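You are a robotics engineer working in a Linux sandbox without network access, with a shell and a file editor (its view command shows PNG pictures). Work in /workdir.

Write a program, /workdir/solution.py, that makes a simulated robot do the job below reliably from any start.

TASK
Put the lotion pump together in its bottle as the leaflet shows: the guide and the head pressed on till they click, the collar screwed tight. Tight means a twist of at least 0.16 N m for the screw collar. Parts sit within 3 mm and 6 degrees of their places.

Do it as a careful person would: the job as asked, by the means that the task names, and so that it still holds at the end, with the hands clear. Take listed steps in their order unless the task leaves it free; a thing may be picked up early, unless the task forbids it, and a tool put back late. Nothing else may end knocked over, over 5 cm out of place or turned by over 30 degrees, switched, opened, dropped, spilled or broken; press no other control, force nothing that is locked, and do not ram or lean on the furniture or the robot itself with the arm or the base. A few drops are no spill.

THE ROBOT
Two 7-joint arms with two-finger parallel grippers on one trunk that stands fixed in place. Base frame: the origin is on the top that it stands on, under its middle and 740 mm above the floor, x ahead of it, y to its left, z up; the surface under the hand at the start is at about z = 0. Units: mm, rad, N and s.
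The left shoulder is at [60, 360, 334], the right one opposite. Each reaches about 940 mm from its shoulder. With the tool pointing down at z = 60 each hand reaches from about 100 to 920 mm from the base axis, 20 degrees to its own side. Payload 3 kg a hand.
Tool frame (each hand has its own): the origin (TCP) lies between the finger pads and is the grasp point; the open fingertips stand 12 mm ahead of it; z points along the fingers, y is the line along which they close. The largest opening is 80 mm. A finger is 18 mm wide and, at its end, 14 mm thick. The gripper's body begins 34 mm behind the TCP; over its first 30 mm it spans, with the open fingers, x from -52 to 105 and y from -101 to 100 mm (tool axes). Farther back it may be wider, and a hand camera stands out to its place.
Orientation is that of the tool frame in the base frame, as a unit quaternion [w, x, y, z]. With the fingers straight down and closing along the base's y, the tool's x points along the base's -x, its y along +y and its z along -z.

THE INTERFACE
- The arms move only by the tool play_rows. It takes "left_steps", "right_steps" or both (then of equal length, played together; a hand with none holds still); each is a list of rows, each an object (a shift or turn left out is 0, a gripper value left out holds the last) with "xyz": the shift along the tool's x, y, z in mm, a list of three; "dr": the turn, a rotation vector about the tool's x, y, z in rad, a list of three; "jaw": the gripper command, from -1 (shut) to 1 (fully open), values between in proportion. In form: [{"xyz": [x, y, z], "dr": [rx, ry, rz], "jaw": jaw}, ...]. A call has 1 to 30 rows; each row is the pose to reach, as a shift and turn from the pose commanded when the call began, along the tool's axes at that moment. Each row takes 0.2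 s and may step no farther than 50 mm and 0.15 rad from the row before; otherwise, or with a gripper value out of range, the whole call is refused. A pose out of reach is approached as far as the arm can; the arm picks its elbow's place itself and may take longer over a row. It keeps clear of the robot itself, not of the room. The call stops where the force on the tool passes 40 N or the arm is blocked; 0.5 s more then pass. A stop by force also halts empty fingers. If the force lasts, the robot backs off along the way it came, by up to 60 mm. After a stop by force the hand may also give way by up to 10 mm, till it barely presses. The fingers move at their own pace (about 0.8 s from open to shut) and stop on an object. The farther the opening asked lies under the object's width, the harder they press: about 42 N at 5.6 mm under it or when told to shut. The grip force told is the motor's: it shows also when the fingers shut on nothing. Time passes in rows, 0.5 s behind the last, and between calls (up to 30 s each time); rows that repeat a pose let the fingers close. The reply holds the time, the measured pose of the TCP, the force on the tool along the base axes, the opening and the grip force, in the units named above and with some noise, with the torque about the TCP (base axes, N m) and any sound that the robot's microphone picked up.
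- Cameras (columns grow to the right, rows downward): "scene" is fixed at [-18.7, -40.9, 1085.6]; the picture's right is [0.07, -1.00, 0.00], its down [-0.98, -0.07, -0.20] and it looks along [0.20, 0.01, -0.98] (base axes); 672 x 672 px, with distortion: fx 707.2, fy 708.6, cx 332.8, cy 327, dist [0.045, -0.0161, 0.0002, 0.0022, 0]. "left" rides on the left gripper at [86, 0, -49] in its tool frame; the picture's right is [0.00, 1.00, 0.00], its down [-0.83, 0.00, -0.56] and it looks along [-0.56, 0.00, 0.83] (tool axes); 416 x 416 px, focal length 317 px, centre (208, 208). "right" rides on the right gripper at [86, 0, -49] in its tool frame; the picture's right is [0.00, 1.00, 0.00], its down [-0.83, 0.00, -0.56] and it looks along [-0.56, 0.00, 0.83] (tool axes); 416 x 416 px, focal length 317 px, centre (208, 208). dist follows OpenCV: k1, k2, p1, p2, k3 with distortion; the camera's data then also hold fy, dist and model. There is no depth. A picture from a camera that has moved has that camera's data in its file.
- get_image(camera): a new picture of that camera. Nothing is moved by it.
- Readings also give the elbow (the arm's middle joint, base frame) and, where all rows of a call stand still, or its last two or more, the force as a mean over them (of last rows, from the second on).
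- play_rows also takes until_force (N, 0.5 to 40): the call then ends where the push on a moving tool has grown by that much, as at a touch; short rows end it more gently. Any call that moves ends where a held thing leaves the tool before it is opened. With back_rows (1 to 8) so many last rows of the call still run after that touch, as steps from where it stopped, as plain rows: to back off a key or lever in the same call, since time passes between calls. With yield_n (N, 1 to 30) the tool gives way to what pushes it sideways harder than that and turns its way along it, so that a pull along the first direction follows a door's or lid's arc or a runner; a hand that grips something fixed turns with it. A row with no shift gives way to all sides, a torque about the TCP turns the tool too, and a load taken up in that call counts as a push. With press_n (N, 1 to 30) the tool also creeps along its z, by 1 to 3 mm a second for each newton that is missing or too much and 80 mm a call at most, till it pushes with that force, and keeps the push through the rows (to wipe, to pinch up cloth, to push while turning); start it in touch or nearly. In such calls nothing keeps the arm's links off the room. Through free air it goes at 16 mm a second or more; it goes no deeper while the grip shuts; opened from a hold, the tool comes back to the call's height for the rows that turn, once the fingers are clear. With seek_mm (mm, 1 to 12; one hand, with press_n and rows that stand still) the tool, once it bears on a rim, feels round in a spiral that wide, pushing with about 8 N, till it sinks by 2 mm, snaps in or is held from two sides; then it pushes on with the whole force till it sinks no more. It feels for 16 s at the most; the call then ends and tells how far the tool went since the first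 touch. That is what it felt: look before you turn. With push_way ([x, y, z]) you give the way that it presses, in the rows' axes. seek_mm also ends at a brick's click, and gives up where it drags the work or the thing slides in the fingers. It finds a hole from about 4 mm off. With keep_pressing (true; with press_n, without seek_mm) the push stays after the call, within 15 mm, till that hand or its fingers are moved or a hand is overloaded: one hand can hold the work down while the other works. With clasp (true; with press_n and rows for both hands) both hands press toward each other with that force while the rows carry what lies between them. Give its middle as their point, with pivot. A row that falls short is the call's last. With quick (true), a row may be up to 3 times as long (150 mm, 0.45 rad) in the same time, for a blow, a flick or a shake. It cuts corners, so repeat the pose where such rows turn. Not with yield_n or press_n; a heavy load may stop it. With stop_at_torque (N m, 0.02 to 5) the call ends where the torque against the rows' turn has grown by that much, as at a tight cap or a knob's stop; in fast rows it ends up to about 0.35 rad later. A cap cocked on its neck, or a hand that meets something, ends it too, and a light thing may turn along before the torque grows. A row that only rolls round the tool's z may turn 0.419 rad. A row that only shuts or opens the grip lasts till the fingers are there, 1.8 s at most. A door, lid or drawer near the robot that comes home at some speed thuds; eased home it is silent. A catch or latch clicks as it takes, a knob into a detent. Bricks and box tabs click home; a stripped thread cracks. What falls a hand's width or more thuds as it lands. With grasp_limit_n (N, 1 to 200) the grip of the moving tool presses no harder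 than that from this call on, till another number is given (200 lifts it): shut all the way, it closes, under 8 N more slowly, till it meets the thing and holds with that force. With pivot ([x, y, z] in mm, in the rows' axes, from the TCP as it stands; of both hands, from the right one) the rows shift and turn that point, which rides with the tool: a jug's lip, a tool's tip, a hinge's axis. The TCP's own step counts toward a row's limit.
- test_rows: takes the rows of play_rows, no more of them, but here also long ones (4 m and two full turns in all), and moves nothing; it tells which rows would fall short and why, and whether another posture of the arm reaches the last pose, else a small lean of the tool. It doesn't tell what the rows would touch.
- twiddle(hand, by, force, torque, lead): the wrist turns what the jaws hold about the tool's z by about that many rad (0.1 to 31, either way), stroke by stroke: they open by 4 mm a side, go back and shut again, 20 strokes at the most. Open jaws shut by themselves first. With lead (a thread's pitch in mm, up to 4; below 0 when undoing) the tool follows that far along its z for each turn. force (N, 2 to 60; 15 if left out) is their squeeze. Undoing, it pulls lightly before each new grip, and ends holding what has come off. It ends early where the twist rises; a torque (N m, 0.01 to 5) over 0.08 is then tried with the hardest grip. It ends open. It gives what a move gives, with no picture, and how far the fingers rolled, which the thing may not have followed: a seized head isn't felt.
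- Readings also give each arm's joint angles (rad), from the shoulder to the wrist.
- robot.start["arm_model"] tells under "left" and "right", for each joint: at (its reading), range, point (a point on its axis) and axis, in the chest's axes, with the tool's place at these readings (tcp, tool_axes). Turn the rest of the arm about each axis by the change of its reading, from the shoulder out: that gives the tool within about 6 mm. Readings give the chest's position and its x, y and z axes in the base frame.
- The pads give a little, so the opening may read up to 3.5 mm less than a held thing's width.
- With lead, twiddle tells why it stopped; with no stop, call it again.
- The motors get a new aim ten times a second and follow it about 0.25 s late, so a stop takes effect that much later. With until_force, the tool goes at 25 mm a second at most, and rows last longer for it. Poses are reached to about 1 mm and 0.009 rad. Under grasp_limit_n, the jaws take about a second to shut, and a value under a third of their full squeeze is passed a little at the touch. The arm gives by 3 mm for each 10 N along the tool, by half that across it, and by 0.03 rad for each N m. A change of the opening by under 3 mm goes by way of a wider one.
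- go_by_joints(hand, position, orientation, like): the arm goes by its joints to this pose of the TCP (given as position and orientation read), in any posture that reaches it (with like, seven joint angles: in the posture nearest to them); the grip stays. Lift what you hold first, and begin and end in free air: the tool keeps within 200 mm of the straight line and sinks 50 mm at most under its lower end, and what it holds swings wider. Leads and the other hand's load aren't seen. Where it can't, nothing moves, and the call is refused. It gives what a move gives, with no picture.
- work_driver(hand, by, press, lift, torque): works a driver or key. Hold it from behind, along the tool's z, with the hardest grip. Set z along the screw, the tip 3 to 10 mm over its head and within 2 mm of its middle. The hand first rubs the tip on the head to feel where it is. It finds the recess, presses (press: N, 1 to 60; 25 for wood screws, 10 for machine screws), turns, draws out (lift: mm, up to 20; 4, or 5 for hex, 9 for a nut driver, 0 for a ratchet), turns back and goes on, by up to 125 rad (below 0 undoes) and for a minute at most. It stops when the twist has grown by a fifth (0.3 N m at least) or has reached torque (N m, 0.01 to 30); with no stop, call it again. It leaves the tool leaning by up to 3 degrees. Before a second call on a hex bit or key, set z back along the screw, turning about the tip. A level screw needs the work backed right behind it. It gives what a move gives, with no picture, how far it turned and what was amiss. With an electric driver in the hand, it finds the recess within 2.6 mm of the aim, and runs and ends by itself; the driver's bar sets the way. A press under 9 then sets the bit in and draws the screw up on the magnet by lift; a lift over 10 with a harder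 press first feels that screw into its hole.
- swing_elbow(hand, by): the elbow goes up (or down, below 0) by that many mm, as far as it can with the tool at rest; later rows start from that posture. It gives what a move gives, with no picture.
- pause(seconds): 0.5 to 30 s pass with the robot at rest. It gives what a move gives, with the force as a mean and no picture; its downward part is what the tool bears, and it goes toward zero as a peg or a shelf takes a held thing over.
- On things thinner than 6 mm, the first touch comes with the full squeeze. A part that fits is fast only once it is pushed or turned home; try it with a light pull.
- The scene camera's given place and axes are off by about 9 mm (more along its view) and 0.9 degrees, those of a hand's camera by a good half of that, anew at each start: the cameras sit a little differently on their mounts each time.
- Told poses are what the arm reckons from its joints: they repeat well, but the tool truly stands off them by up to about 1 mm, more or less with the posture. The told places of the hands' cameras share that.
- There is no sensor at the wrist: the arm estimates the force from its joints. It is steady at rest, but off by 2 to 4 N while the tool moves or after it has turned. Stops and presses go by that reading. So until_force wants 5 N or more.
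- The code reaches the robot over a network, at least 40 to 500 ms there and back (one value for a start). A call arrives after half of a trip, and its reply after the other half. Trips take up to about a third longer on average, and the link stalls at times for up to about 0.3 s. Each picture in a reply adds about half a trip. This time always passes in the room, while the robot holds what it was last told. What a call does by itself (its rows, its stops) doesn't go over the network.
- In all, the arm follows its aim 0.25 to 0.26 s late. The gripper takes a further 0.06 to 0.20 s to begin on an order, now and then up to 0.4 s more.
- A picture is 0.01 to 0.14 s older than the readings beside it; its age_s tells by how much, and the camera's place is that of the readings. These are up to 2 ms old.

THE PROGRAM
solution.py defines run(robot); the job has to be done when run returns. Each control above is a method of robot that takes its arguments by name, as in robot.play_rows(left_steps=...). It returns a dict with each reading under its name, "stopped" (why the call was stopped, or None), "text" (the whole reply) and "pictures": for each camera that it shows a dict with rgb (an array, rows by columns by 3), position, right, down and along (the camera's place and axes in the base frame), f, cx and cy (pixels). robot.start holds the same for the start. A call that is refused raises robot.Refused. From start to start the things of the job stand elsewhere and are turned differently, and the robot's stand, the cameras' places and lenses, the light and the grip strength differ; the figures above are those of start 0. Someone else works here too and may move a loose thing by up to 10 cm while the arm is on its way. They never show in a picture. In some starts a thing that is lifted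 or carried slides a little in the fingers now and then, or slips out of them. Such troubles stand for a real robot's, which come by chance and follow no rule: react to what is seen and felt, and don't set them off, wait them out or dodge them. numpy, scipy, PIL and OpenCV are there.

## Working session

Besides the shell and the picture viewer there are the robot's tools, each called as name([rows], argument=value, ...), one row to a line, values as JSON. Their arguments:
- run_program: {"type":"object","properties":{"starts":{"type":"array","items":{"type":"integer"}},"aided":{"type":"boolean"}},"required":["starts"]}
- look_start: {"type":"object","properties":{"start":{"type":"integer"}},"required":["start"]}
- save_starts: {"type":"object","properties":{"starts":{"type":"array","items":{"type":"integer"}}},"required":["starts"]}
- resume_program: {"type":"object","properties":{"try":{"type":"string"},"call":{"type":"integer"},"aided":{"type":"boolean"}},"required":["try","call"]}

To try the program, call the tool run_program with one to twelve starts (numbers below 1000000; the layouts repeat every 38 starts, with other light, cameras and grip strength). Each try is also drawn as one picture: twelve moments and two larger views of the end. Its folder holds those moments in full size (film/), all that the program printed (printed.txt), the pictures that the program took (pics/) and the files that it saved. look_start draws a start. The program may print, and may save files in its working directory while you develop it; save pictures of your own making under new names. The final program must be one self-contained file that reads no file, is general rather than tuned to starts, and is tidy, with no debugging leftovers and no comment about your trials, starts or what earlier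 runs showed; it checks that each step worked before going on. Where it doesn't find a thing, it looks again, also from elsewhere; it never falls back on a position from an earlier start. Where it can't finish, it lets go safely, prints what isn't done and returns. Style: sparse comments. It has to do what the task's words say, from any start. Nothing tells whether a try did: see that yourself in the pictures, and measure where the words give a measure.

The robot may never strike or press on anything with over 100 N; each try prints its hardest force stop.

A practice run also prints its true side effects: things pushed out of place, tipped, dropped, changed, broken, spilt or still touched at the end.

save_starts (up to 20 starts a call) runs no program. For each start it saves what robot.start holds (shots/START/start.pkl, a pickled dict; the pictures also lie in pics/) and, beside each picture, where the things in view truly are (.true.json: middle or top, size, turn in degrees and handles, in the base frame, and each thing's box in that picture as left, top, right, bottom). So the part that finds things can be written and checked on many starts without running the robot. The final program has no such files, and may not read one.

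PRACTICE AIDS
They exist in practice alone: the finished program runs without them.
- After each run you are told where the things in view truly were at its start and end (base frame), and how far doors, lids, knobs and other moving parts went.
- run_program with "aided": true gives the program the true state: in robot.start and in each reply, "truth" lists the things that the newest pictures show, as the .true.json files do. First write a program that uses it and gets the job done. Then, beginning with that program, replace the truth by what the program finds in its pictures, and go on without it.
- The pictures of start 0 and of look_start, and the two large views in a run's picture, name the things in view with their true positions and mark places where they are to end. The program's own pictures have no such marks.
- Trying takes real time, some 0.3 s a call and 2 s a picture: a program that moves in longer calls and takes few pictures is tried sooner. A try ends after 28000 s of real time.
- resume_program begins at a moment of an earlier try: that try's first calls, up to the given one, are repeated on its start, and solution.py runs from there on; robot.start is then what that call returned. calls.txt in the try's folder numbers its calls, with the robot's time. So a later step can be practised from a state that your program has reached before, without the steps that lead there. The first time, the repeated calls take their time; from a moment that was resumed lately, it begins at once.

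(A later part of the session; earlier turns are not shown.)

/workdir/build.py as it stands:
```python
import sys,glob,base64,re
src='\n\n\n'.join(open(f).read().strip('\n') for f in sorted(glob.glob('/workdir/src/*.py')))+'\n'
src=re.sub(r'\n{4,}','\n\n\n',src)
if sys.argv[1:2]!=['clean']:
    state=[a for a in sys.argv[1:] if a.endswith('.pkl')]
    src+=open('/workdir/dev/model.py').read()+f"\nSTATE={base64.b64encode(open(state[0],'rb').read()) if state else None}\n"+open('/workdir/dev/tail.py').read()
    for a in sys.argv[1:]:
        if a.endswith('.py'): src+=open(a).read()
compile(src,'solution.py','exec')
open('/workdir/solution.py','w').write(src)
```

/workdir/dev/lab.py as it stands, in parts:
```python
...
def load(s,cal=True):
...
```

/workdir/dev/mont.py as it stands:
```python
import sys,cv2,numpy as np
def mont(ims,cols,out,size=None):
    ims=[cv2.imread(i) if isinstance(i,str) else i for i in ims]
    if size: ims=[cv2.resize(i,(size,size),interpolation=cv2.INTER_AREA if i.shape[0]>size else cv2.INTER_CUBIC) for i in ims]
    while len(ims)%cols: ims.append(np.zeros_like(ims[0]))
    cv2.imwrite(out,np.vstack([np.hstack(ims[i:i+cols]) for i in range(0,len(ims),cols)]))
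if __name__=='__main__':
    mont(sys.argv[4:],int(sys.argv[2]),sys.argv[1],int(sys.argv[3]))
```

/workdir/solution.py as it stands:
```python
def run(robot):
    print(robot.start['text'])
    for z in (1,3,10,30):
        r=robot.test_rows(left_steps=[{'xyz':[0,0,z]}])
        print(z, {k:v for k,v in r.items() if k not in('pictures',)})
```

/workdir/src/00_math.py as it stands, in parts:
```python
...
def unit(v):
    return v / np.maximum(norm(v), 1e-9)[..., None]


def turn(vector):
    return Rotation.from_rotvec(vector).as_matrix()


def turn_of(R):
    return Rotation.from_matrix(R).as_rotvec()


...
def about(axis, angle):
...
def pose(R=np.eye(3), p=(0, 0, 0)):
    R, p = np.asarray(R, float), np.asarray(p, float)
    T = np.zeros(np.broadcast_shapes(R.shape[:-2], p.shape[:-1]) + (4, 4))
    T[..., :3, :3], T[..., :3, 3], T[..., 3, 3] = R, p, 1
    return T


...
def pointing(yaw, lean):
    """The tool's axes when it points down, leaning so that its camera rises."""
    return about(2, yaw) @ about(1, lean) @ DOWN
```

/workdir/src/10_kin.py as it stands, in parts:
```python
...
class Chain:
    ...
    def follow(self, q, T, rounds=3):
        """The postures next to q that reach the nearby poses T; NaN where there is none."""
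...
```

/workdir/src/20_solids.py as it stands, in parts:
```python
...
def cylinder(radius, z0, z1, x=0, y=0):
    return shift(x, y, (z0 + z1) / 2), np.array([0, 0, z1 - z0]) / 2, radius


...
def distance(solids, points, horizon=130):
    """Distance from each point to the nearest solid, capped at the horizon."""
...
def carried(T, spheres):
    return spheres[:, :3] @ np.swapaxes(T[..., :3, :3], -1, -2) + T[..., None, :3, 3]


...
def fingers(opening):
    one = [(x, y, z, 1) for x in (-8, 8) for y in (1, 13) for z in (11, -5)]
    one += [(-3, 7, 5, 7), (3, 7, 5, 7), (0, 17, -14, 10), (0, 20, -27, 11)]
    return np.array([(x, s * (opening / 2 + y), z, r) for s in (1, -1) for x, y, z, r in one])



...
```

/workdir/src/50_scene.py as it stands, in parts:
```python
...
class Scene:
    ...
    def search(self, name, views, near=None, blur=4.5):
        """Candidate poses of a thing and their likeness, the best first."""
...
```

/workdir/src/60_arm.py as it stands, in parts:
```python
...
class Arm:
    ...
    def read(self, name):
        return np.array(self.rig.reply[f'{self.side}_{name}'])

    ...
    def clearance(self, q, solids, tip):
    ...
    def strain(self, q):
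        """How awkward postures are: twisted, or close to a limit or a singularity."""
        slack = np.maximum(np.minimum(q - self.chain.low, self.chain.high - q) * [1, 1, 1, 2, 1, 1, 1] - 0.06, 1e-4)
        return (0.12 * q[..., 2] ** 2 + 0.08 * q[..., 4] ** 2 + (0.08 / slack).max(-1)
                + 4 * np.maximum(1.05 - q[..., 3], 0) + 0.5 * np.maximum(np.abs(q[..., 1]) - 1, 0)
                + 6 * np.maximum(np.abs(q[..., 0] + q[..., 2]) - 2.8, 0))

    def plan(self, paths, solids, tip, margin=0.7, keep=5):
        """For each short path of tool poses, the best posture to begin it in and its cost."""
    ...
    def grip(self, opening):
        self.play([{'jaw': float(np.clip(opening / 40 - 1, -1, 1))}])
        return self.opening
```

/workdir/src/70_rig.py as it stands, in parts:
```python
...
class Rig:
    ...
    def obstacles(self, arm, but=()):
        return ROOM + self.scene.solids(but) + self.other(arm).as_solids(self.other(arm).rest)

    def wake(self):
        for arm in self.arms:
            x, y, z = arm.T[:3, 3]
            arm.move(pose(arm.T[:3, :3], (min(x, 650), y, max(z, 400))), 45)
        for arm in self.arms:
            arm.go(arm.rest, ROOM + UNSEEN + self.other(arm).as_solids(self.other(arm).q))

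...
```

resume_program(try="028_start0", call=230)

```text
start 0: the program ran to its end; ended at 343 s after 4 calls; force stops 0; side effects: none; picture: runs/029_start0/film.png
truly, at the start (base frame, mm): bottle holder middle [309.0, -31.0, 19.0], turned -40.0 degrees; oblong lotion bottle middle [301.0, 110.0, 76.0], turned -169.0 degrees; pump barrel middle [182.0, 214.0, 52.0], turned 93.0 degrees; dip tube middle [311.0, 345.0, 38.0], turned 99.0 degrees; steel valve ball middle [136.0, 48.0, 6.0], turned 30.0 degrees; pump spring middle [207.0, -281.0, 29.0], turned 167.0 degrees; pump plunger middle [151.0, -223.0, 31.0], turned -21.0 degrees; stem guide middle [388.0, -299.0, 18.0], turned 179.0 degrees; screw collar middle [528.0, 164.0, 11.0], turned -147.0 degrees; pump head middle [312.0, -235.0, 21.0], turned -34.0 degrees; lotion pump leaflet middle [552.0, -275.0, 133.0], turned -85.0 degrees; small pump parts board middle [295.0, -220.0, 11.0], turned -90.0 degrees
truly, at the end (base frame, mm): bottle holder middle [309.0, -31.0, 19.0], turned -40.0 degrees; pump plunger middle [151.0, -223.0, 31.0], turned -21.0 degrees; screw collar middle [528.0, 164.0, 11.0], turned -147.0 degrees; small pump parts board middle [295.0, -220.0, 11.0], turned -90.0 degrees; lotion pump leaflet middle [552.0, -275.0, 133.0], turned -85.0 degrees; large pump parts board middle [291.0, 193.0, 20.0], turned -88.0 degrees
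9, -223.3, 54.7]
left_orientation: [-0.278, 0.058, 0.959, 0.016]
left_ft_force: [1.0, 1.4, 0.0]
left_torque: [-0.04, 0.02, 0.17]
left_opening: 26.4
left_finger_force: 0.0
left_joint angles: [1.236, 0.684, 0.045, 1.829, 0.597, 0.969, 0.723]
left_elbow: [143.0, 110.0, 526.8]
left hand out of reach, approached as far as the arm can: row 1 (row 1: the arm would meet the robot's body; short by 4.0 mm and 0.0 rad)
right_position: [407.7, -589.5, 487.3]
right_orientation: [0.059, 0.179, 0.948, 0.255]
right_ft_force: [0.0, 0.3, -0.4]
right_torque: [-0.04, -0.25, 0.17]
right_opening: 24.3
right_finger_force: 0.0
right_joint angles: [0.398, -0.698, -0.899, 2.101, 0.002, 1.499, -0.002]
right_elbow: [-66.0, -483.1, 609.0]
left joints allow a turn about the tool's z of: [0.0, -0.349]
chest position: [-0.2, -0.1, 333.9]
chest axes: [[1.0, 0.0, 0.0], [0.0, 1.0, 0.0], [0.0, 0.0, 1.0]]
1 {'stopped': None, 'text': 'every row is in reach', 'every row is in reach': ''}
3 {'stopped': None, 'text': "left hand would fall short: row 1 (row 1: the arm would meet the robot's body; short by 3.0 mm and 0.0 rad; no clear posture reaches the last pose from here; it does with the tool turned by [-0.227, 0.035, 0.14] rad about the base axes)", 'left hand would fall short': "row 1 (row 1: the arm would meet the robot's body; short by 3.0 mm and 0.0 rad; no clear posture reaches the last pose from here; it does with the tool turned by [-0.227, 0.035, 0.14] rad about the base axes)"}
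10 {'stopped': None, 'text': "left hand would fall short: row 1 (row 1: the arm would meet the robot's body; short by 10.0 mm and 0.0 rad; no clear posture reaches the last pose from here; it does with the tool turned by [-0.227, 0.035, 0.14] rad about the base axes)", 'left hand would fall short': "row 1 (row 1: the arm would meet the robot's body; short by 10.0 mm and 0.0 rad; no clear posture reaches the last pose from here; it does with the tool turned by [-0.227, 0.035, 0.14] rad about the base axes)"}
30 {'stopped': None, 'text': "left hand would fall short: row 1 (row 1: the arm would meet the robot's body; short by 30.0 mm and 0.0 rad; no clear posture reaches the last pose from here; it does with the tool turned by [-0.227, 0.035, 0.14] rad about the base axes)", 'left hand would fall short': "row 1 (row 1: the arm would meet the robot's body; short by 30.0 mm and 0.0 rad; no clear posture reaches the last pose from here; it does with the tool turned by [-0.227, 0.035, 0.14] rad about the base axes)"}
```

```bash
cd /workdir && cat > /tmp/t.py <<'EOF'
exec(open('/workdir/dev/lab.py').read())
T=pose(Rotation.from_quat(np.roll([-0.278, 0.058, 0.959, 0.016],-1)).as_matrix(),[160.9,-223.3,54.7])
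hand=np.vstack([PALM,fingers(26.4)])
for S in ARM_BASES[3:]+POST:
    d=distance([S],carried(T,hand))-hand[:,3]; k=d.argmin(); print(S[1],S[2],d[k],hand[k],carried(T,hand)[k])
hand=fingers(80)
for S in ARM_BASES[3:]:
    d=distance([S],carried(T,hand))-hand[:,3]; k=d.argmin(); print(S[1],S[2],d[k],hand[k],carried(T,hand)[k])
EOF
python3 /tmp/t.py; cat dev/probe.py | head -60
```

```text
[  0.   0. 195.] 70 31.30567169189453 [ 14. -96. -39.   5.] [ 158.34 -319.63   95.29]
[ 0.  0. 75.] 88 17.016456604003906 [ 14. -96. -39.   5.] [ 158.34 -319.63   95.29]
[ 97.5 108.   55. ] 0 43.68812561035156 [ 92.   0. -62.  22.] [ 116.65 -217.79  156.29]
[ 0.  0. 31.] 48 82.0 [   0.    0. -140.   48.] [ 235.25 -232.11  173.  ]
[ 0.  0. 45.] 30 82.0 [   0.    0. -140.   48.] [ 235.25 -232.11  173.  ]
[87.5 26.  12. ] 0 82.0 [   0.    0. -140.   48.] [ 235.25 -232.11  173.  ]
[  0.   0. 600.] 24 82.0 [   0.    0. -140.   48.] [ 235.25 -232.11  173.  ]
[130. 110. 210.] 0 82.0 [   0.    0. -140.   48.] [ 235.25 -232.11  173.  ]
[  0.   0. 195.] 70 47.523162841796875 [  8. -53.  11.   1.] [ 141.98 -274.41   49.77]
[ 0.  0. 75.] 88 32.324424743652344 [  8. -53.  11.   1.] [ 141.98 -274.41   49.77]
[ 97.5 108.   55. ] 0 55.98451232910156 [  8. -53.  11.   1.] [ 141.98 -274.41   49.77]
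def run(robot):
    import re
    rig=Rig(robot); L,R=rig.arms['left'],rig.arms['right']
    unknown=[box(-100,800,-850,850,0,160),box(480,800,-700,200,0,275)]
    for a in (L,R): a.move(pose(DOWN,[min(a.T[0,3],650),a.T[1,3],400]),45)
    L.go(L.rest,ROOM+unknown+R.as_solids())
    S=ROOM+unknown+L.as_solids()
    out=[]
    for yaw,lean in ((0,0),(1.57,0),(3.1,0),(1.57,-0.6),(3.1,-0.7)):
        Rr=about(2,yaw)@about(1,lean)@DOWN
        q,c=R.plan([[pose(Rr,[300,-30,260])]],S); R.go(q[0],S)
        for z in (15,150,400):
          for nm,via,a,b in (('post+x',[300,-30],[200,0],[0,0]),('post-y',[220,-40],[170,-110],[-50,-110]),('postL',[240,110],[180,130],[-50,130]),('own',[400,-200],[330,-200],[110,-330]),('other',[260,60],[200,130],[90,330])):
            P=[np.r_[via,z]]+list(np.linspace([*a,z],[*b,z],29))
            rows=[dict(xyz=apply(inv(R.T),p).tolist()) for p in P]
            t=robot.test_rows(right_steps=rows)['text']
            m=re.search(r'rows? (\d+)',t)
            k=int(m.group(1))-1 if m else 29
            q=R.q
            for p in list(np.linspace(R.T[:3,3],P[0],8))+list(np.linspace(P[0],P[1],6))+P[1:k+1]: q=R.chain.follow(q,pose(Rr,p))
            T=pose(Rr,P[k]);H=np.vstack([PALM,fingers(80)])
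            print(yaw,lean,nm,P[k].round(),k,'post',[int(gap([s],T,H)) for s in POST[:4]],'base',int(gap(ARM_BASES,T,H)),'self',R.clearance(q,[]).round(),'all',R.clearance(q,POST+ARM_BASES).round(),'q4',q[3].round(2),re.sub(r'.*?\(row \d+:','',t)[:40])
```

```bash
cd /workdir && cat > dev/probe2.py <<'EOF'

def run(robot):
    import re
    job=Job(robot); job.wake(); L,R=job.arms
    rng=np.random.default_rng(1); out=[]; t0=time.time()
    for batch in range(16):
        arm=job.arms[batch%2]
        arm.grip([30,30,80,30][batch//2%4])
        for _ in range(50):
            yaw0=rng.uniform(-np.pi,np.pi)
            q,c=arm.plan([[pose(pointing(yaw0,0),[330,0,330])]],job.obstacles(arm)+UNSEEN,arm.tip,margin=15)
            if c[0]<1: break
        job.go(arm,q[0],UNSEEN)
        n=0
        while n<60:
            kind=rng.choice(['other','post','post'])
            Rr=about(2,yaw0+rng.uniform(-.8,.8))@turn([rng.normal(0,.15),rng.uniform(-1.2,1.2),0])@DOWN
            c=np.array([60,-360*arm.outward,0]) if kind=='other' else np.array([rng.uniform(-20,60),0,0])
            a=rng.uniform(-1.8,1.8); d=np.array([np.cos(a),np.sin(a),0])
            z=rng.choice([12,30,60,100,200])
            line=pose(Rr,c+z*EZ+np.cross(d,EZ)*rng.normal(0,50)+np.outer(np.arange(400,0,-2),d))
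            g=gap(POST+ARM_BASES,line,np.vstack([PALM,fingers(arm.opening)]))
            if g[0]<55 or g.min()>-25 or gap(TABLE,line[0],PALM)<0: continue
            A,B=line[np.argmax(g<55)],line[np.argmax(g<-25)]
            q=arm.q; st=inv(arm.T)@A; ok=True
            for f in np.linspace(0,1,15):
                q=arm.chain.follow(q,arm.T@pose(turn(turn_of(st[:3,:3])*f),st[:3,3]*f))
                ok&=bool(arm.strain(q)<3) and bool(arm.clearance(q,POST+ARM_BASES,arm.tip)>40)
                if not ok: break
            if not ok: continue
            rows=[dict(xyz=(inv(arm.T)@T)[:3,3].tolist(),dr=turn_of((inv(arm.T)@T)[:3,:3]).tolist()) for T in (A,B)]
            t=robot.test_rows(**{arm.side+'_steps':rows})['text']; n+=1
            out.append((arm.side,kind,arm.opening,A,B,q,t))
    pickle.dump(out,open('probe.pkl','wb')); print(len(out),time.time()-t0)
EOF
python3 build.py dev/probe2.py
```

```text
(no output)
```

run_program(starts=[0], aided=true)

```text
start 0: the program ran to its end; ended at 441 s after 1042 calls; force stops 0; side effects: none; picture: runs/030_start0/film.png
truly, at the start (base frame, mm): bottle holder middle [309.0, -31.0, 19.0], turned -40.0 degrees; oblong lotion bottle middle [301.0, 110.0, 76.0], turned -169.0 degrees; pump barrel middle [182.0, 214.0, 52.0], turned 93.0 degrees; dip tube middle [311.0, 345.0, 38.0], turned 99.0 degrees; steel valve ball middle [136.0, 48.0, 6.0], turned 30.0 degrees; pump spring middle [207.0, -281.0, 29.0], turned 167.0 degrees; pump plunger middle [151.0, -223.0, 31.0], turned -21.0 degrees; stem guide middle [388.0, -299.0, 18.0], turned 179.0 degrees; screw collar middle [528.0, 164.0, 11.0], turned -147.0 degrees; pump head middle [312.0, -235.0, 21.0], turned -34.0 degrees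; lotion pump leaflet middle [552.0, -275.0, 133.0], turned -85.0 degrees; small pump parts board middle [295.0, -220.0, 11.0], turned -90.0 degrees
truly, at the end (base frame, mm): bottle holder middle [309.0, -31.0, 19.0], turned -40.0 degrees; oblong lotion bottle middle [301.0, 110.0, 76.0], turned -169.0 degrees; pump barrel middle [182.0, 214.0, 52.0], turned 93.0 degrees; dip tube middle [311.0, 345.0, 38.0], turned 99.0 degrees; steel valve ball middle [136.0, 48.0, 6.0], turned 30.0 degrees; pump spring middle [207.0, -281.0, 29.0], turned 167.0 degrees; pump plunger middle [151.0, -223.0, 31.0], turned -21.0 degrees; stem guide middle [388.0, -299.0, 18.0], turned 179.0 degrees; screw collar middle [528.0, 164.0, 11.0], turned -147.0 degrees; pump head middle [312.0, -235.0, 21.0], turned -34.0 degrees; large pump parts board middle [291.0, 193.0, 20.0], turned -88.0 degrees; small pump parts board middle [295.0, -220.0, 11.0], turned -90.0 degrees; lotion pump leaflet middle [552.0, -275.0, 133.0], turned -85.0 degrees
960 617.897155046463
```

```bash
cd /workdir && cat > /tmp/t.py <<'EOF'
exec(open('/workdir/dev/lab.py').read())
import re,collections
D=pickle.load(open('runs/030_start0/probe.pkl','rb'))
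print(collections.Counter(re.sub(r'-?[\d.]+','N',d[-1])[:150] for d in D).most_common(12))
rows=[]
for side,kind,o,A,B,q,t in D:
    m=re.search(r"row 2: the arm would meet the robot's body; short by ([\d.]+) mm",t)
    H=np.vstack([PALM,fingers(o)])
    if 'row 1' in t or 'rows 1' in t: continue
    if m:
        T=B.copy(); T[:3,3]+=unit(A[:3,3]-B[:3,3])*float(m.group(1)); hit=1
    elif 'every' in t: T=B; hit=0
    else: continue
    g=np.array([distance([S],carried(T,H))-H[:,3] for S in POST+ARM_BASES]); i,k=np.unravel_index(g.argmin(),g.shape)
    rows.append((kind,hit,g.min(),i,k,T,o,side,q,A))
pickle.dump(rows,open('/tmp/rows.pkl','wb'))
for kind in ('post','other'):
    r=[x for x in rows if x[0]==kind]
    print(kind,len(r),'free',sum(1-x[1] for x in r),np.quantile([x[2] for x in r if x[1]],[0,.05,.25,.5,.75,.95,1]))
    for i in range(11):
        g=[x[2] for x in r if x[1] and x[3]==i]
        if g: print('  solid',i,len(g),np.quantile(g,[0,.1,.5,.9,1]))
EOF
python3 /tmp/t.py
```

```text
[("left hand would fall short: row N (row N: the arm would meet the robot's body; short by N mm and N rad; no clear posture reaches the last pose from he", 336), ("right hand would fall short: row N (row N: the arm would meet the robot's body; short by N mm and N rad; no clear posture reaches the last pose from h", 327), ('every row is in reach', 177), ('right hand would fall short: row N (row N: the arm would meet the other arm; short by N mm and N rad; no clear posture reaches the last pose from here', 57), ('left hand would fall short: row N (row N: the arm would meet the other arm; short by N mm and N rad; no clear posture reaches the last pose from here;', 32), ('left hand would fall short: row N (row N: the arm would meet the other arm; short by N mm and N rad; no clear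 posture reaches the last pose from here)', 25), ("right hand would fall short: row N (row N: the arm would meet the robot's body; short by N mm and N rad; another posture of the arm reaches the last p", 2), ("left hand would fall short: row N (row N: the arm would meet the robot's body; short by N mm and N rad; another posture of the arm reaches the last po", 2), ('left hand would fall short: row N (row N: joint N at its end (N is at the shoulder); short by N mm and N rad; another posture of the arm reaches the l', 1), ('left hand would fall short: row N (row N: the arm is stretched; short by N mm and N rad; no clear posture reaches the last pose from here)', 1)]
post 603 free 170 [-24.93 -22.07 -17.7  -11.92  -4.83   6.64  33.99]
  solid 0 39 [-16.26  -4.42   1.84   7.21   9.04]
  solid 1 2 [1.51 1.7  2.44 3.18 3.36]
  solid 2 266 [-24.93 -21.04 -14.04  -3.17  18.94]
  solid 3 119 [-24.64 -20.22 -11.12  -2.62  33.99]
  solid 6 4 [13.65 14.29 16.01 16.93 17.23]
  solid 7 1 [19.58 19.58 19.58 19.58 19.58]
  solid 9 2 [15.26 15.28 15.33 15.39 15.4 ]
other 241 free 7 [-22.55  -3.44  10.83  15.85  18.47  21.17  27.68]
  solid 5 9 [-4.    3.22 14.68 20.22 20.49]
  solid 6 89 [-15.     7.    16.05  19.68  22.9 ]
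  solid 7 21 [-7.89 -3.62  4.12 14.39 18.44]
  solid 8 4 [-11.86  -7.92   2.54  13.1   17.09]
  solid 9 97 [-22.55   9.89  17.05  21.18  27.68]
  solid 10 14 [-8.31 -3.42  7.38 16.67 17.63]
```

```bash
cd /workdir && cat > /tmp/t.py <<'EOF'
exec(open('/workdir/dev/lab.py').read())
rows=pickle.load(open('/tmp/rows.pkl','rb'))
def grp(k):
    if k>=len(PALM): return 'finger'
    p=PALM[k]
    return 'cam' if p[0]>50 else 'back' if p[2]<-100 else 'palm' if p[0]>-20 else 'rear'
import collections
G=collections.defaultdict(list)
for kind,hit,g,i,k,T,o,side,q,A in rows:
    if hit: G[(i if i<8 else i-3,grp(k))].append(g)
for k in sorted(G): print(k,len(G[k]),np.quantile(G[k],[0,.1,.5,.9,1]))
for kind,hit,g,i,k,T,o,side,q,A in rows:
    if hit and i<5 and g>5: print(i,grp(k),round(g),T[:3,3],T[:3,2],o)
EOF
python3 /tmp/t.py; cat dev/survey2.py; 
```

```text
(np.int64(0), 'cam') 3 [-16.26 -15.44 -12.17   1.48   4.89]
(np.int64(0), 'finger') 26 [-7.66 -2.99  2.    7.66  9.04]
(np.int64(0), 'palm') 10 [-6.67 -4.14  1.28  4.05  5.49]
(np.int64(1), 'palm') 2 [1.51 1.7  2.44 3.18 3.36]
(np.int64(2), 'back') 19 [-23.41 -22.26 -15.01  10.49  17.74]
(np.int64(2), 'cam') 40 [-24.77 -20.92 -12.49  -3.43  18.94]
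(np.int64(2), 'finger') 40 [-21.68 -17.94 -11.97  -5.86   3.77]
(np.int64(2), 'palm') 150 [-24.93 -21.39 -14.99  -3.2   13.2 ]
(np.int64(2), 'rear') 17 [-20.76 -19.56 -15.4   -5.95  -2.79]
(np.int64(3), 'back') 36 [-22.64 -20.78 -14.76  -1.5   33.99]
(np.int64(3), 'cam') 32 [-22.21 -19.19 -10.74  -1.63  22.69]
(np.int64(3), 'finger') 11 [-22.21 -18.81 -12.05 -10.13  -9.28]
(np.int64(3), 'palm') 40 [-24.64 -20.23  -7.72  -3.33   3.31]
(np.int64(5), 'back') 7 [-11.86  -7.15   3.81   9.79  14.68]
(np.int64(5), 'cam') 6 [ 5.02 11.02 17.6  20.32 20.49]
(np.int64(6), 'back') 10 [-22.55 -15.76   2.81  12.78  13.33]
(np.int64(6), 'cam') 51 [-5.    6.1  13.56 18.48 20.93]
(np.int64(6), 'finger') 22 [ 6.63 16.85 19.78 22.27 22.9 ]
(np.int64(6), 'palm') 96 [ 4.74 13.07 16.85 19.64 27.68]
(np.int64(6), 'rear') 13 [ 0.69 14.33 18.54 21.14 22.16]
(np.int64(7), 'back') 1 [6.41 6.41 6.41 6.41 6.41]
(np.int64(7), 'cam') 5 [1.61 1.86 3.75 5.65 6.67]
(np.int64(7), 'finger') 8 [-3.12 -1.32 10.8  16.72 18.44]
(np.int64(7), 'palm') 19 [-8.31 -6.94  6.94 17.09 19.58]
(np.int64(7), 'rear') 3 [ 3.77  4.25  6.17 10.13 11.12]
0 finger 9 [79.19 27.82 30.  ] [-0.82  0.26 -0.51] 30.1
3 back 6 [173.65  52.63  60.  ] [ 0.78 -0.1  -0.62] 30.0
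2 back 12 [192.11  -3.76 100.  ] [ 0.67  0.39 -0.64] 30.1
3 back 8 [168.01 -51.4  100.  ] [ 0.69  0.17 -0.7 ] 30.1
0 finger 7 [ 60.1  -70.15  30.  ] [-0.7   0.16 -0.69] 80.0
0 finger 7 [65.19 79.72 30.  ] [-0.83 -0.01 -0.56] 80.0
2 back 10 [ 81.5  117.55  30.  ] [-0.21  0.35 -0.91] 30.0
2 back 18 [ 193.99 -126.97  100.  ] [ 0.54 -0.76 -0.36] 30.0
3 cam 15 [ 90.27  82.09 100.  ] [ 0.22 -0.3  -0.93] 30.0
0 finger 7 [67.93  0.36 30.  ] [-0.77  0.08 -0.63] 30.0
3 back 34 [  93.77 -142.88  200.  ] [ 0.09 -0.3  -0.95] 30.0
2 cam 19 [ 77.15 -74.77  60.  ] [ 0.12  0.25 -0.96] 30.0
0 finger 6 [62.99 23.37 30.  ] [-0.7  -0.22 -0.68] 30.0
0 palm 5 [169.62 -17.25  30.  ] [ 0.43  0.77 -0.47] 80.0
3 cam 23 [  46.4  -124.38  100.  ] [ 0.03  0.1  -0.99] 80.0
0 finger 8 [40.81 62.81 30.  ] [-0.67 -0.46 -0.58] 80.0
0 finger 8 [62.63 21.23 30.  ] [-0.7  -0.37 -0.61] 80.0
0 finger 6 [78.99  6.37 30.  ] [-0.57  0.35 -0.74] 30.1
2 palm 13 [107.14 109.1  100.  ] [ 0.1   0.12 -0.99] 30.1
0 finger 8 [ 54.3  -53.91  30.  ] [-0.78  0.29 -0.56] 30.1
0 finger 5 [ 64.9  -15.34  30.  ] [-0.62  0.34 -0.71] 30.1
import json,pickle,sys,numpy as np,cv2,collections
names=['pump barrel','dip tube','steel valve ball','pump spring','pump plunger','stem guide','screw collar','pump head']
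alln=set()
for s in range(38):
    d={}
    for c in ['scene','left','right']:
        for t in json.load(open(f'shots/{s}/pics/000_{c}.true.json'))['things']: d[t['name']]=t
    alln|=set(d)
    o=f'{s:2d} '
    for n in names:
        t=d.get(n)
        o+= (f"{n.split()[-1][:3]} {t['centre'][0]:.0f},{t['centre'][1]:.0f},{t['centre'][2]:.0f}"+(f" T{t['tilt']}" if t['tilt'] else '')+'|') if t else ' -- |'
    t=d.get('lotion pump leaflet')
    if t: o+=f"L {t['centre'][0]:.0f},{t['centre'][1]:.0f},{t['yaw']:.0f}"
    print(o)
print(alln)
```

```bash
cd /workdir && python3 dev/survey2.py | head -38
```

```text
 0 bar 182,214,52|tub 311,345,38|bal 136,48,6|spr 207,-281,29|plu 151,-223,31|gui 388,-299,18|col 528,164,11|hea 312,-235,21|L 552,-275,-85
 1 bar 136,-40,43|tub 230,199,47|bal 161,-221,6|spr 468,2,20| -- |gui 209,-234,18|col 170,198,17 T17|hea 309,-138,21|L 552,-301,-102
 2 bar 222,275,43|tub 450,53,38|bal 284,-455,6|spr 315,-368,29|plu 398,-307,40|gui 420,-419,12 T66|col 146,-79,11|hea 387,-108,12|L 562,-376,-99
 3 bar 229,249,52|tub 302,214,47|bal 301,-137,15|spr 93,46,20|plu 279,-242,40|gui 490,-39,9|col 505,226,11|hea 420,17,12|L 573,-294,-92
 4 bar 106,133,43|tub 364,56,38|bal 219,-277,15|spr 157,-267,29|plu 151,-181,40|gui 8,-104,9|col 439,-5,11|hea 220,-207,21|L 494,-283,-99
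 5 bar 227,480,52|tub 485,315,38|bal 441,-34,6 T96|spr 316,212,20|plu 331,-71,40|gui 169,-172,9|col 48,175,11|hea 226,40,21|L 545,-55,-86
 6 bar 406,248,43|tub 196,139,47|bal 392,-330,15|spr 116,-244,20|plu 490,-116,31|gui 337,-151,12 T66|col 127,156,11|hea 230,-426,12|L 551,-372,-84
 7 bar 405,187,43|tub 91,-40,38|bal 319,106,6|spr 371,-174,20|plu 430,89,31|gui 90,65,9|col 157,198,20|hea 211,-153,21|L 513,-243,-91
 8 bar 299,374,52|tub 577,227,38|bal 447,134,6|spr 263,-221,9 T90|plu 113,-20,31|gui 214,-173,18|col 514,348,11|hea 100,-158,12|L 570,-199,-84
 9 bar 223,184,52|tub 404,309,47|bal 181,-210,6|spr 272,-227,29|plu 391,-301,40|gui 319,-290,18|col 79,198,11|hea 376,-34,12|L 544,-262,-91
10 bar 491,264,43|tub 431,206,38|bal 315,-213,15|spr 292,-278,20|plu 245,-171,40|gui 360,-162,13 T90|col 304,333,20|hea 341,-49,12|L 500,-219,-87
11 bar 219,195,52|tub 317,326,38|bal 354,-330,6|spr 198,25,20|plu 184,-14,31|gui 407,-320,9|col 118,-5,11|hea 303,-177,21|L 553,-300,-90
12 bar 218,265,52|tub 394,395,38|bal 383,-135,15|spr 298,-158,29|plu 485,68,31|gui 78,-165,9|col 314,20,11|hea 450,-11,12|L 525,-279,-93
13 bar 344,325,43|tub 132,23,38| -- |spr 155,-239,20|plu 105,74,31|gui 362,-340,9|col 383,150,20|hea 138,-135,12 T180|L 551,-304,-90
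14 bar 108,216,43|tub 245,323,7 T85|bal 349,-21,6|spr 254,-264,29|plu 149,-176,8 T95|gui 344,-359,9|col 216,216,20|hea 299,-160,21|L 531,-289,-95
15 bar 501,266,43|tub 459,163,38|bal 171,-54,6|spr 81,11,20|plu 221,-174,40|gui 246,-231,18|col 46,-101,11|hea 475,43,12|L 568,-239,-91
16 bar 368,223,52|tub 410,-26,38|bal 371,-211,15|spr 353,-90,9 T90| -- | -- |col 316,340,11|hea 375,-303,12|L 554,-298,-94
17 bar 167,230,43|tub 340,220,47|bal 361,-95,15|spr 277,-192,29|plu 149,-105,31|gui 85,-198,9|col 403,267,20|hea 252,-103,21|L 532,-173,-94
18 bar 415,241,43|tub 259,474,47|bal 159,-60,6|spr 345,-33,29|plu 251,-105,40|gui 321,-99,18|col 232,581,11|hea 163,195,12|L 568,-79,-106
19 bar 440,-38,43|tub 355,83,47| -- |spr 518,-136,20|plu 27,-148,31|gui 349,-502,9|col 354,170,20|hea 326,-263,21|L 568,-394,-81
20 bar 302,149,52|tub 300,233,47|bal 264,-95,15|spr 386,-22,20|plu 126,177,31|gui 171,-136,13 T90|col 6,107,11|hea 532,176,12|L 556,-240,-89
21 bar 368,141,43|tub 230,264,47|bal 382,57,6|spr 372,-185,29|plu 301,84,31|gui 489,56,9|col 563,114,11|hea 238,-132,21|L 554,-194,-90
22 bar 175,154,52|tub 101,185,38|bal 130,66,6|spr 210,-106,29|plu 272,-332,31| -- |col 20,177,11| -- |L 517,-235,-79
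23 bar 327,12,16 T86|tub 316,424,38|bal 282,-195,15|spr 310,-150,29|plu 416,-68,31|gui 109,-182,9|col 568,150,11|hea 598,67,12|L 565,-290,-95
24 bar 321,367,52|tub 161,263,38|bal 351,-243,6|spr 287,133,20|plu 314,-258,31| -- |col 370,441,11|hea 353,115,12|L 559,-182,-99
25 bar 461,384,43|tub 472,281,38|bal 443,203,6|spr 124,64,20|plu 201,-152,31|gui 427,-69,9|col 356,307,20|hea 365,98,12 T17|L 560,-87,-89
26 bar 590,205,43|tub 571,96,38|bal 431,36,6|spr 396,-49,20|plu 480,205,31|gui 143,-117,13 T90|col 306,150,18 T21|hea 275,15,12|L 550,-252,-88
27 bar 285,174,52|tub 30,206,38| -- |spr 227,-168,29|plu 286,-285,31|gui 287,-194,18|col 450,209,11|hea 63,-218,12|L 478,-238,-88
28 bar 155,229,43|tub 480,113,38|bal 344,24,6|spr 392,-160,29|plu 287,-183,40|gui 347,-177,18|col 311,169,20|hea 58,-193,12|L 547,-246,-99
29 bar 317,234,52|tub 348,321,38|bal 400,57,6|spr 188,-104,10 T90|plu 233,-344,31|gui 327,-36,9|col 173,241,20|hea 274,-232,21|L 557,-280,-81
30 bar 258,182,43|tub 354,225,12 T94|bal 316,-260,6|spr 142,67,20|plu 222,76,31|gui 105,-176,9|col 551,329,16 T13|hea 224,-144,21|L 541,-171,-83
31 bar 340,471,43|tub 392,164,38| -- |spr 397,-64,29|plu 153,-79,8 T95|gui 501,155,9|col 212,326,20|hea 291,-251,12|L 562,-171,-92
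32 bar 260,101,52|tub 415,42,47|bal 385,-232,15|spr 310,-350,29|plu 216,-280,40|gui 229,-367,18|col 545,15,11|hea 231,-451,12|L 559,-381,-81
33 bar 388,136,52|tub 400,205,38|bal 366,-437,6|spr 268,-306,29|plu 32,-125,31|gui 411,-308,9|col 186,87,18 T19|hea 312,-502,12|L 573,-371,-101
34 bar 467,19,43|tub 305,349,38|bal 250,-284,15| -- |plu 396,-331,40|gui 370,-167,18|col 196,214,20|hea 238,-180,21|L 564,-276,-92
35 bar 310,171,52|tub 335,415,38|bal 135,-190,6|spr 228,-253,29|plu 166,-128,40|gui 240,-183,18|col 445,70,11|hea 313,-204,21|L 517,-248,-91
36 bar 489,99,16 T86|tub 245,143,47|bal 464,-28,6|spr 164,-416,9 T90|plu 475,25,31|gui 406,-417,9|col 333,7,20|hea 75,-189,12|L 559,-400,-84
37 bar 322,193,52|tub 237,225,47|bal 444,-66,6|spr 105,-131,20|plu 135,5,31|gui 354,-458,9|col 311,34,16 T15|hea 77,-213,12|L 573,-332,-91
```

```bash
cd /workdir && cat > /tmp/t.py <<'EOF'
exec(open('/workdir/dev/lab.py').read())
rows=pickle.load(open('/tmp/rows.pkl','rb'))
out=[]
for kind,hit,g,i,k,T,o,side,q,A in rows:
    if hit and kind=='other':
        H=np.vstack([PALM,fingers(o)]); y=-360 if side=='left' else 360
        P=carried(T,H); d=distance([cylinder(88,0,150,56,y)],P)-H[:,3]; k=d.argmin()
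        p=P[k]-[60,y,0]
        out.append((np.degrees(np.arctan2(p[1]*-np.sign(y),p[0])),np.hypot(*p[:2])-H[k,3],p[2],k>=len(PALM),k))
out=np.array(sorted(out))
print(out[out[:,3]==1][:,[0,1,2,4]].round().astype(int).tolist())
for z0,z1 in((0,60),(60,100),(100,130),(130,150),(150,170),(170,260)):
    m=(out[:,2]>z0)&(out[:,2]<=z1)&(out[:,3]==0)&(out[:,4]<40)
    print(z0,z1,out[m][:,:2].round().astype(int).tolist())
EOF
python3 /tmp/t.py
```

```text
[[-14, 91, 18, 66], [1, 104, 97, 54], [1, 104, 31, 54], [1, 103, 63, 50], [7, 103, 58, 50], [9, 104, 61, 52], [10, 104, 59, 66], [12, 104, 110, 54], [14, 101, 29, 62], [15, 103, 98, 66], [15, 105, 96, 50], [17, 96, 15, 66], [18, 107, 98, 62], [18, 103, 93, 62], [20, 104, 89, 54], [21, 104, 100, 50], [24, 104, 98, 54], [25, 106, 99, 62], [25, 105, 98, 66], [25, 106, 69, 66], [27, 107, 102, 54], [28, 107, 94, 66], [30, 107, 99, 62], [33, 107, 96, 50], [36, 105, 96, 66], [43, 108, 60, 54], [44, 106, 56, 62], [48, 107, 99, 52], [54, 107, 99, 52], [56, 106, 40, 54], [58, 108, 32, 62], [59, 106, 62, 52], [59, 106, 98, 50], [61, 106, 98, 50], [68, 105, 96, 66], [78, 107, 98, 60]]
0 60 [[-4, 99], [35, 102], [36, 99], [38, 105], [94, 102]]
60 100 [[-4, 101], [3, 100], [7, 98], [13, 102], [14, 104], [16, 102], [17, 100], [19, 102], [25, 101], [28, 107], [28, 101], [28, 102], [29, 103], [29, 100], [29, 103], [33, 104], [38, 100], [39, 101], [39, 101], [39, 101], [43, 100], [46, 102], [47, 104], [47, 102], [47, 104], [48, 102], [49, 100], [51, 103], [55, 104], [55, 106], [58, 105], [64, 104], [64, 104], [73, 101], [75, 103], [75, 106]]
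100 130 [[-26, 95], [-21, 98], [-16, 102], [-13, 101], [-13, 96], [-9, 104], [-5, 100], [0, 100], [12, 100], [15, 100], [18, 101], [24, 102], [29, 112], [29, 102], [31, 102], [37, 103], [38, 102], [39, 104], [40, 103], [41, 99], [42, 103], [46, 101], [47, 102], [48, 104], [53, 101], [56, 105], [73, 99], [75, 100], [81, 101], [84, 100]]
130 150 [[-14, 95], [4, 104], [6, 99], [10, 100], [17, 103], [22, 105], [28, 103], [31, 103], [32, 104], [35, 101], [37, 104], [38, 104], [43, 100], [45, 105], [49, 104], [52, 105], [52, 102], [54, 101], [54, 101], [54, 101], [66, 106], [68, 104], [71, 100], [73, 103]]
150 170 [[-12, 96], [-2, 96], [1, 95], [18, 97], [38, 106], [40, 99], [43, 84], [48, 95], [53, 103], [56, 99], [60, 103], [69, 101], [71, 98], [85, 89]]
170 260 [[16, 94]]
```

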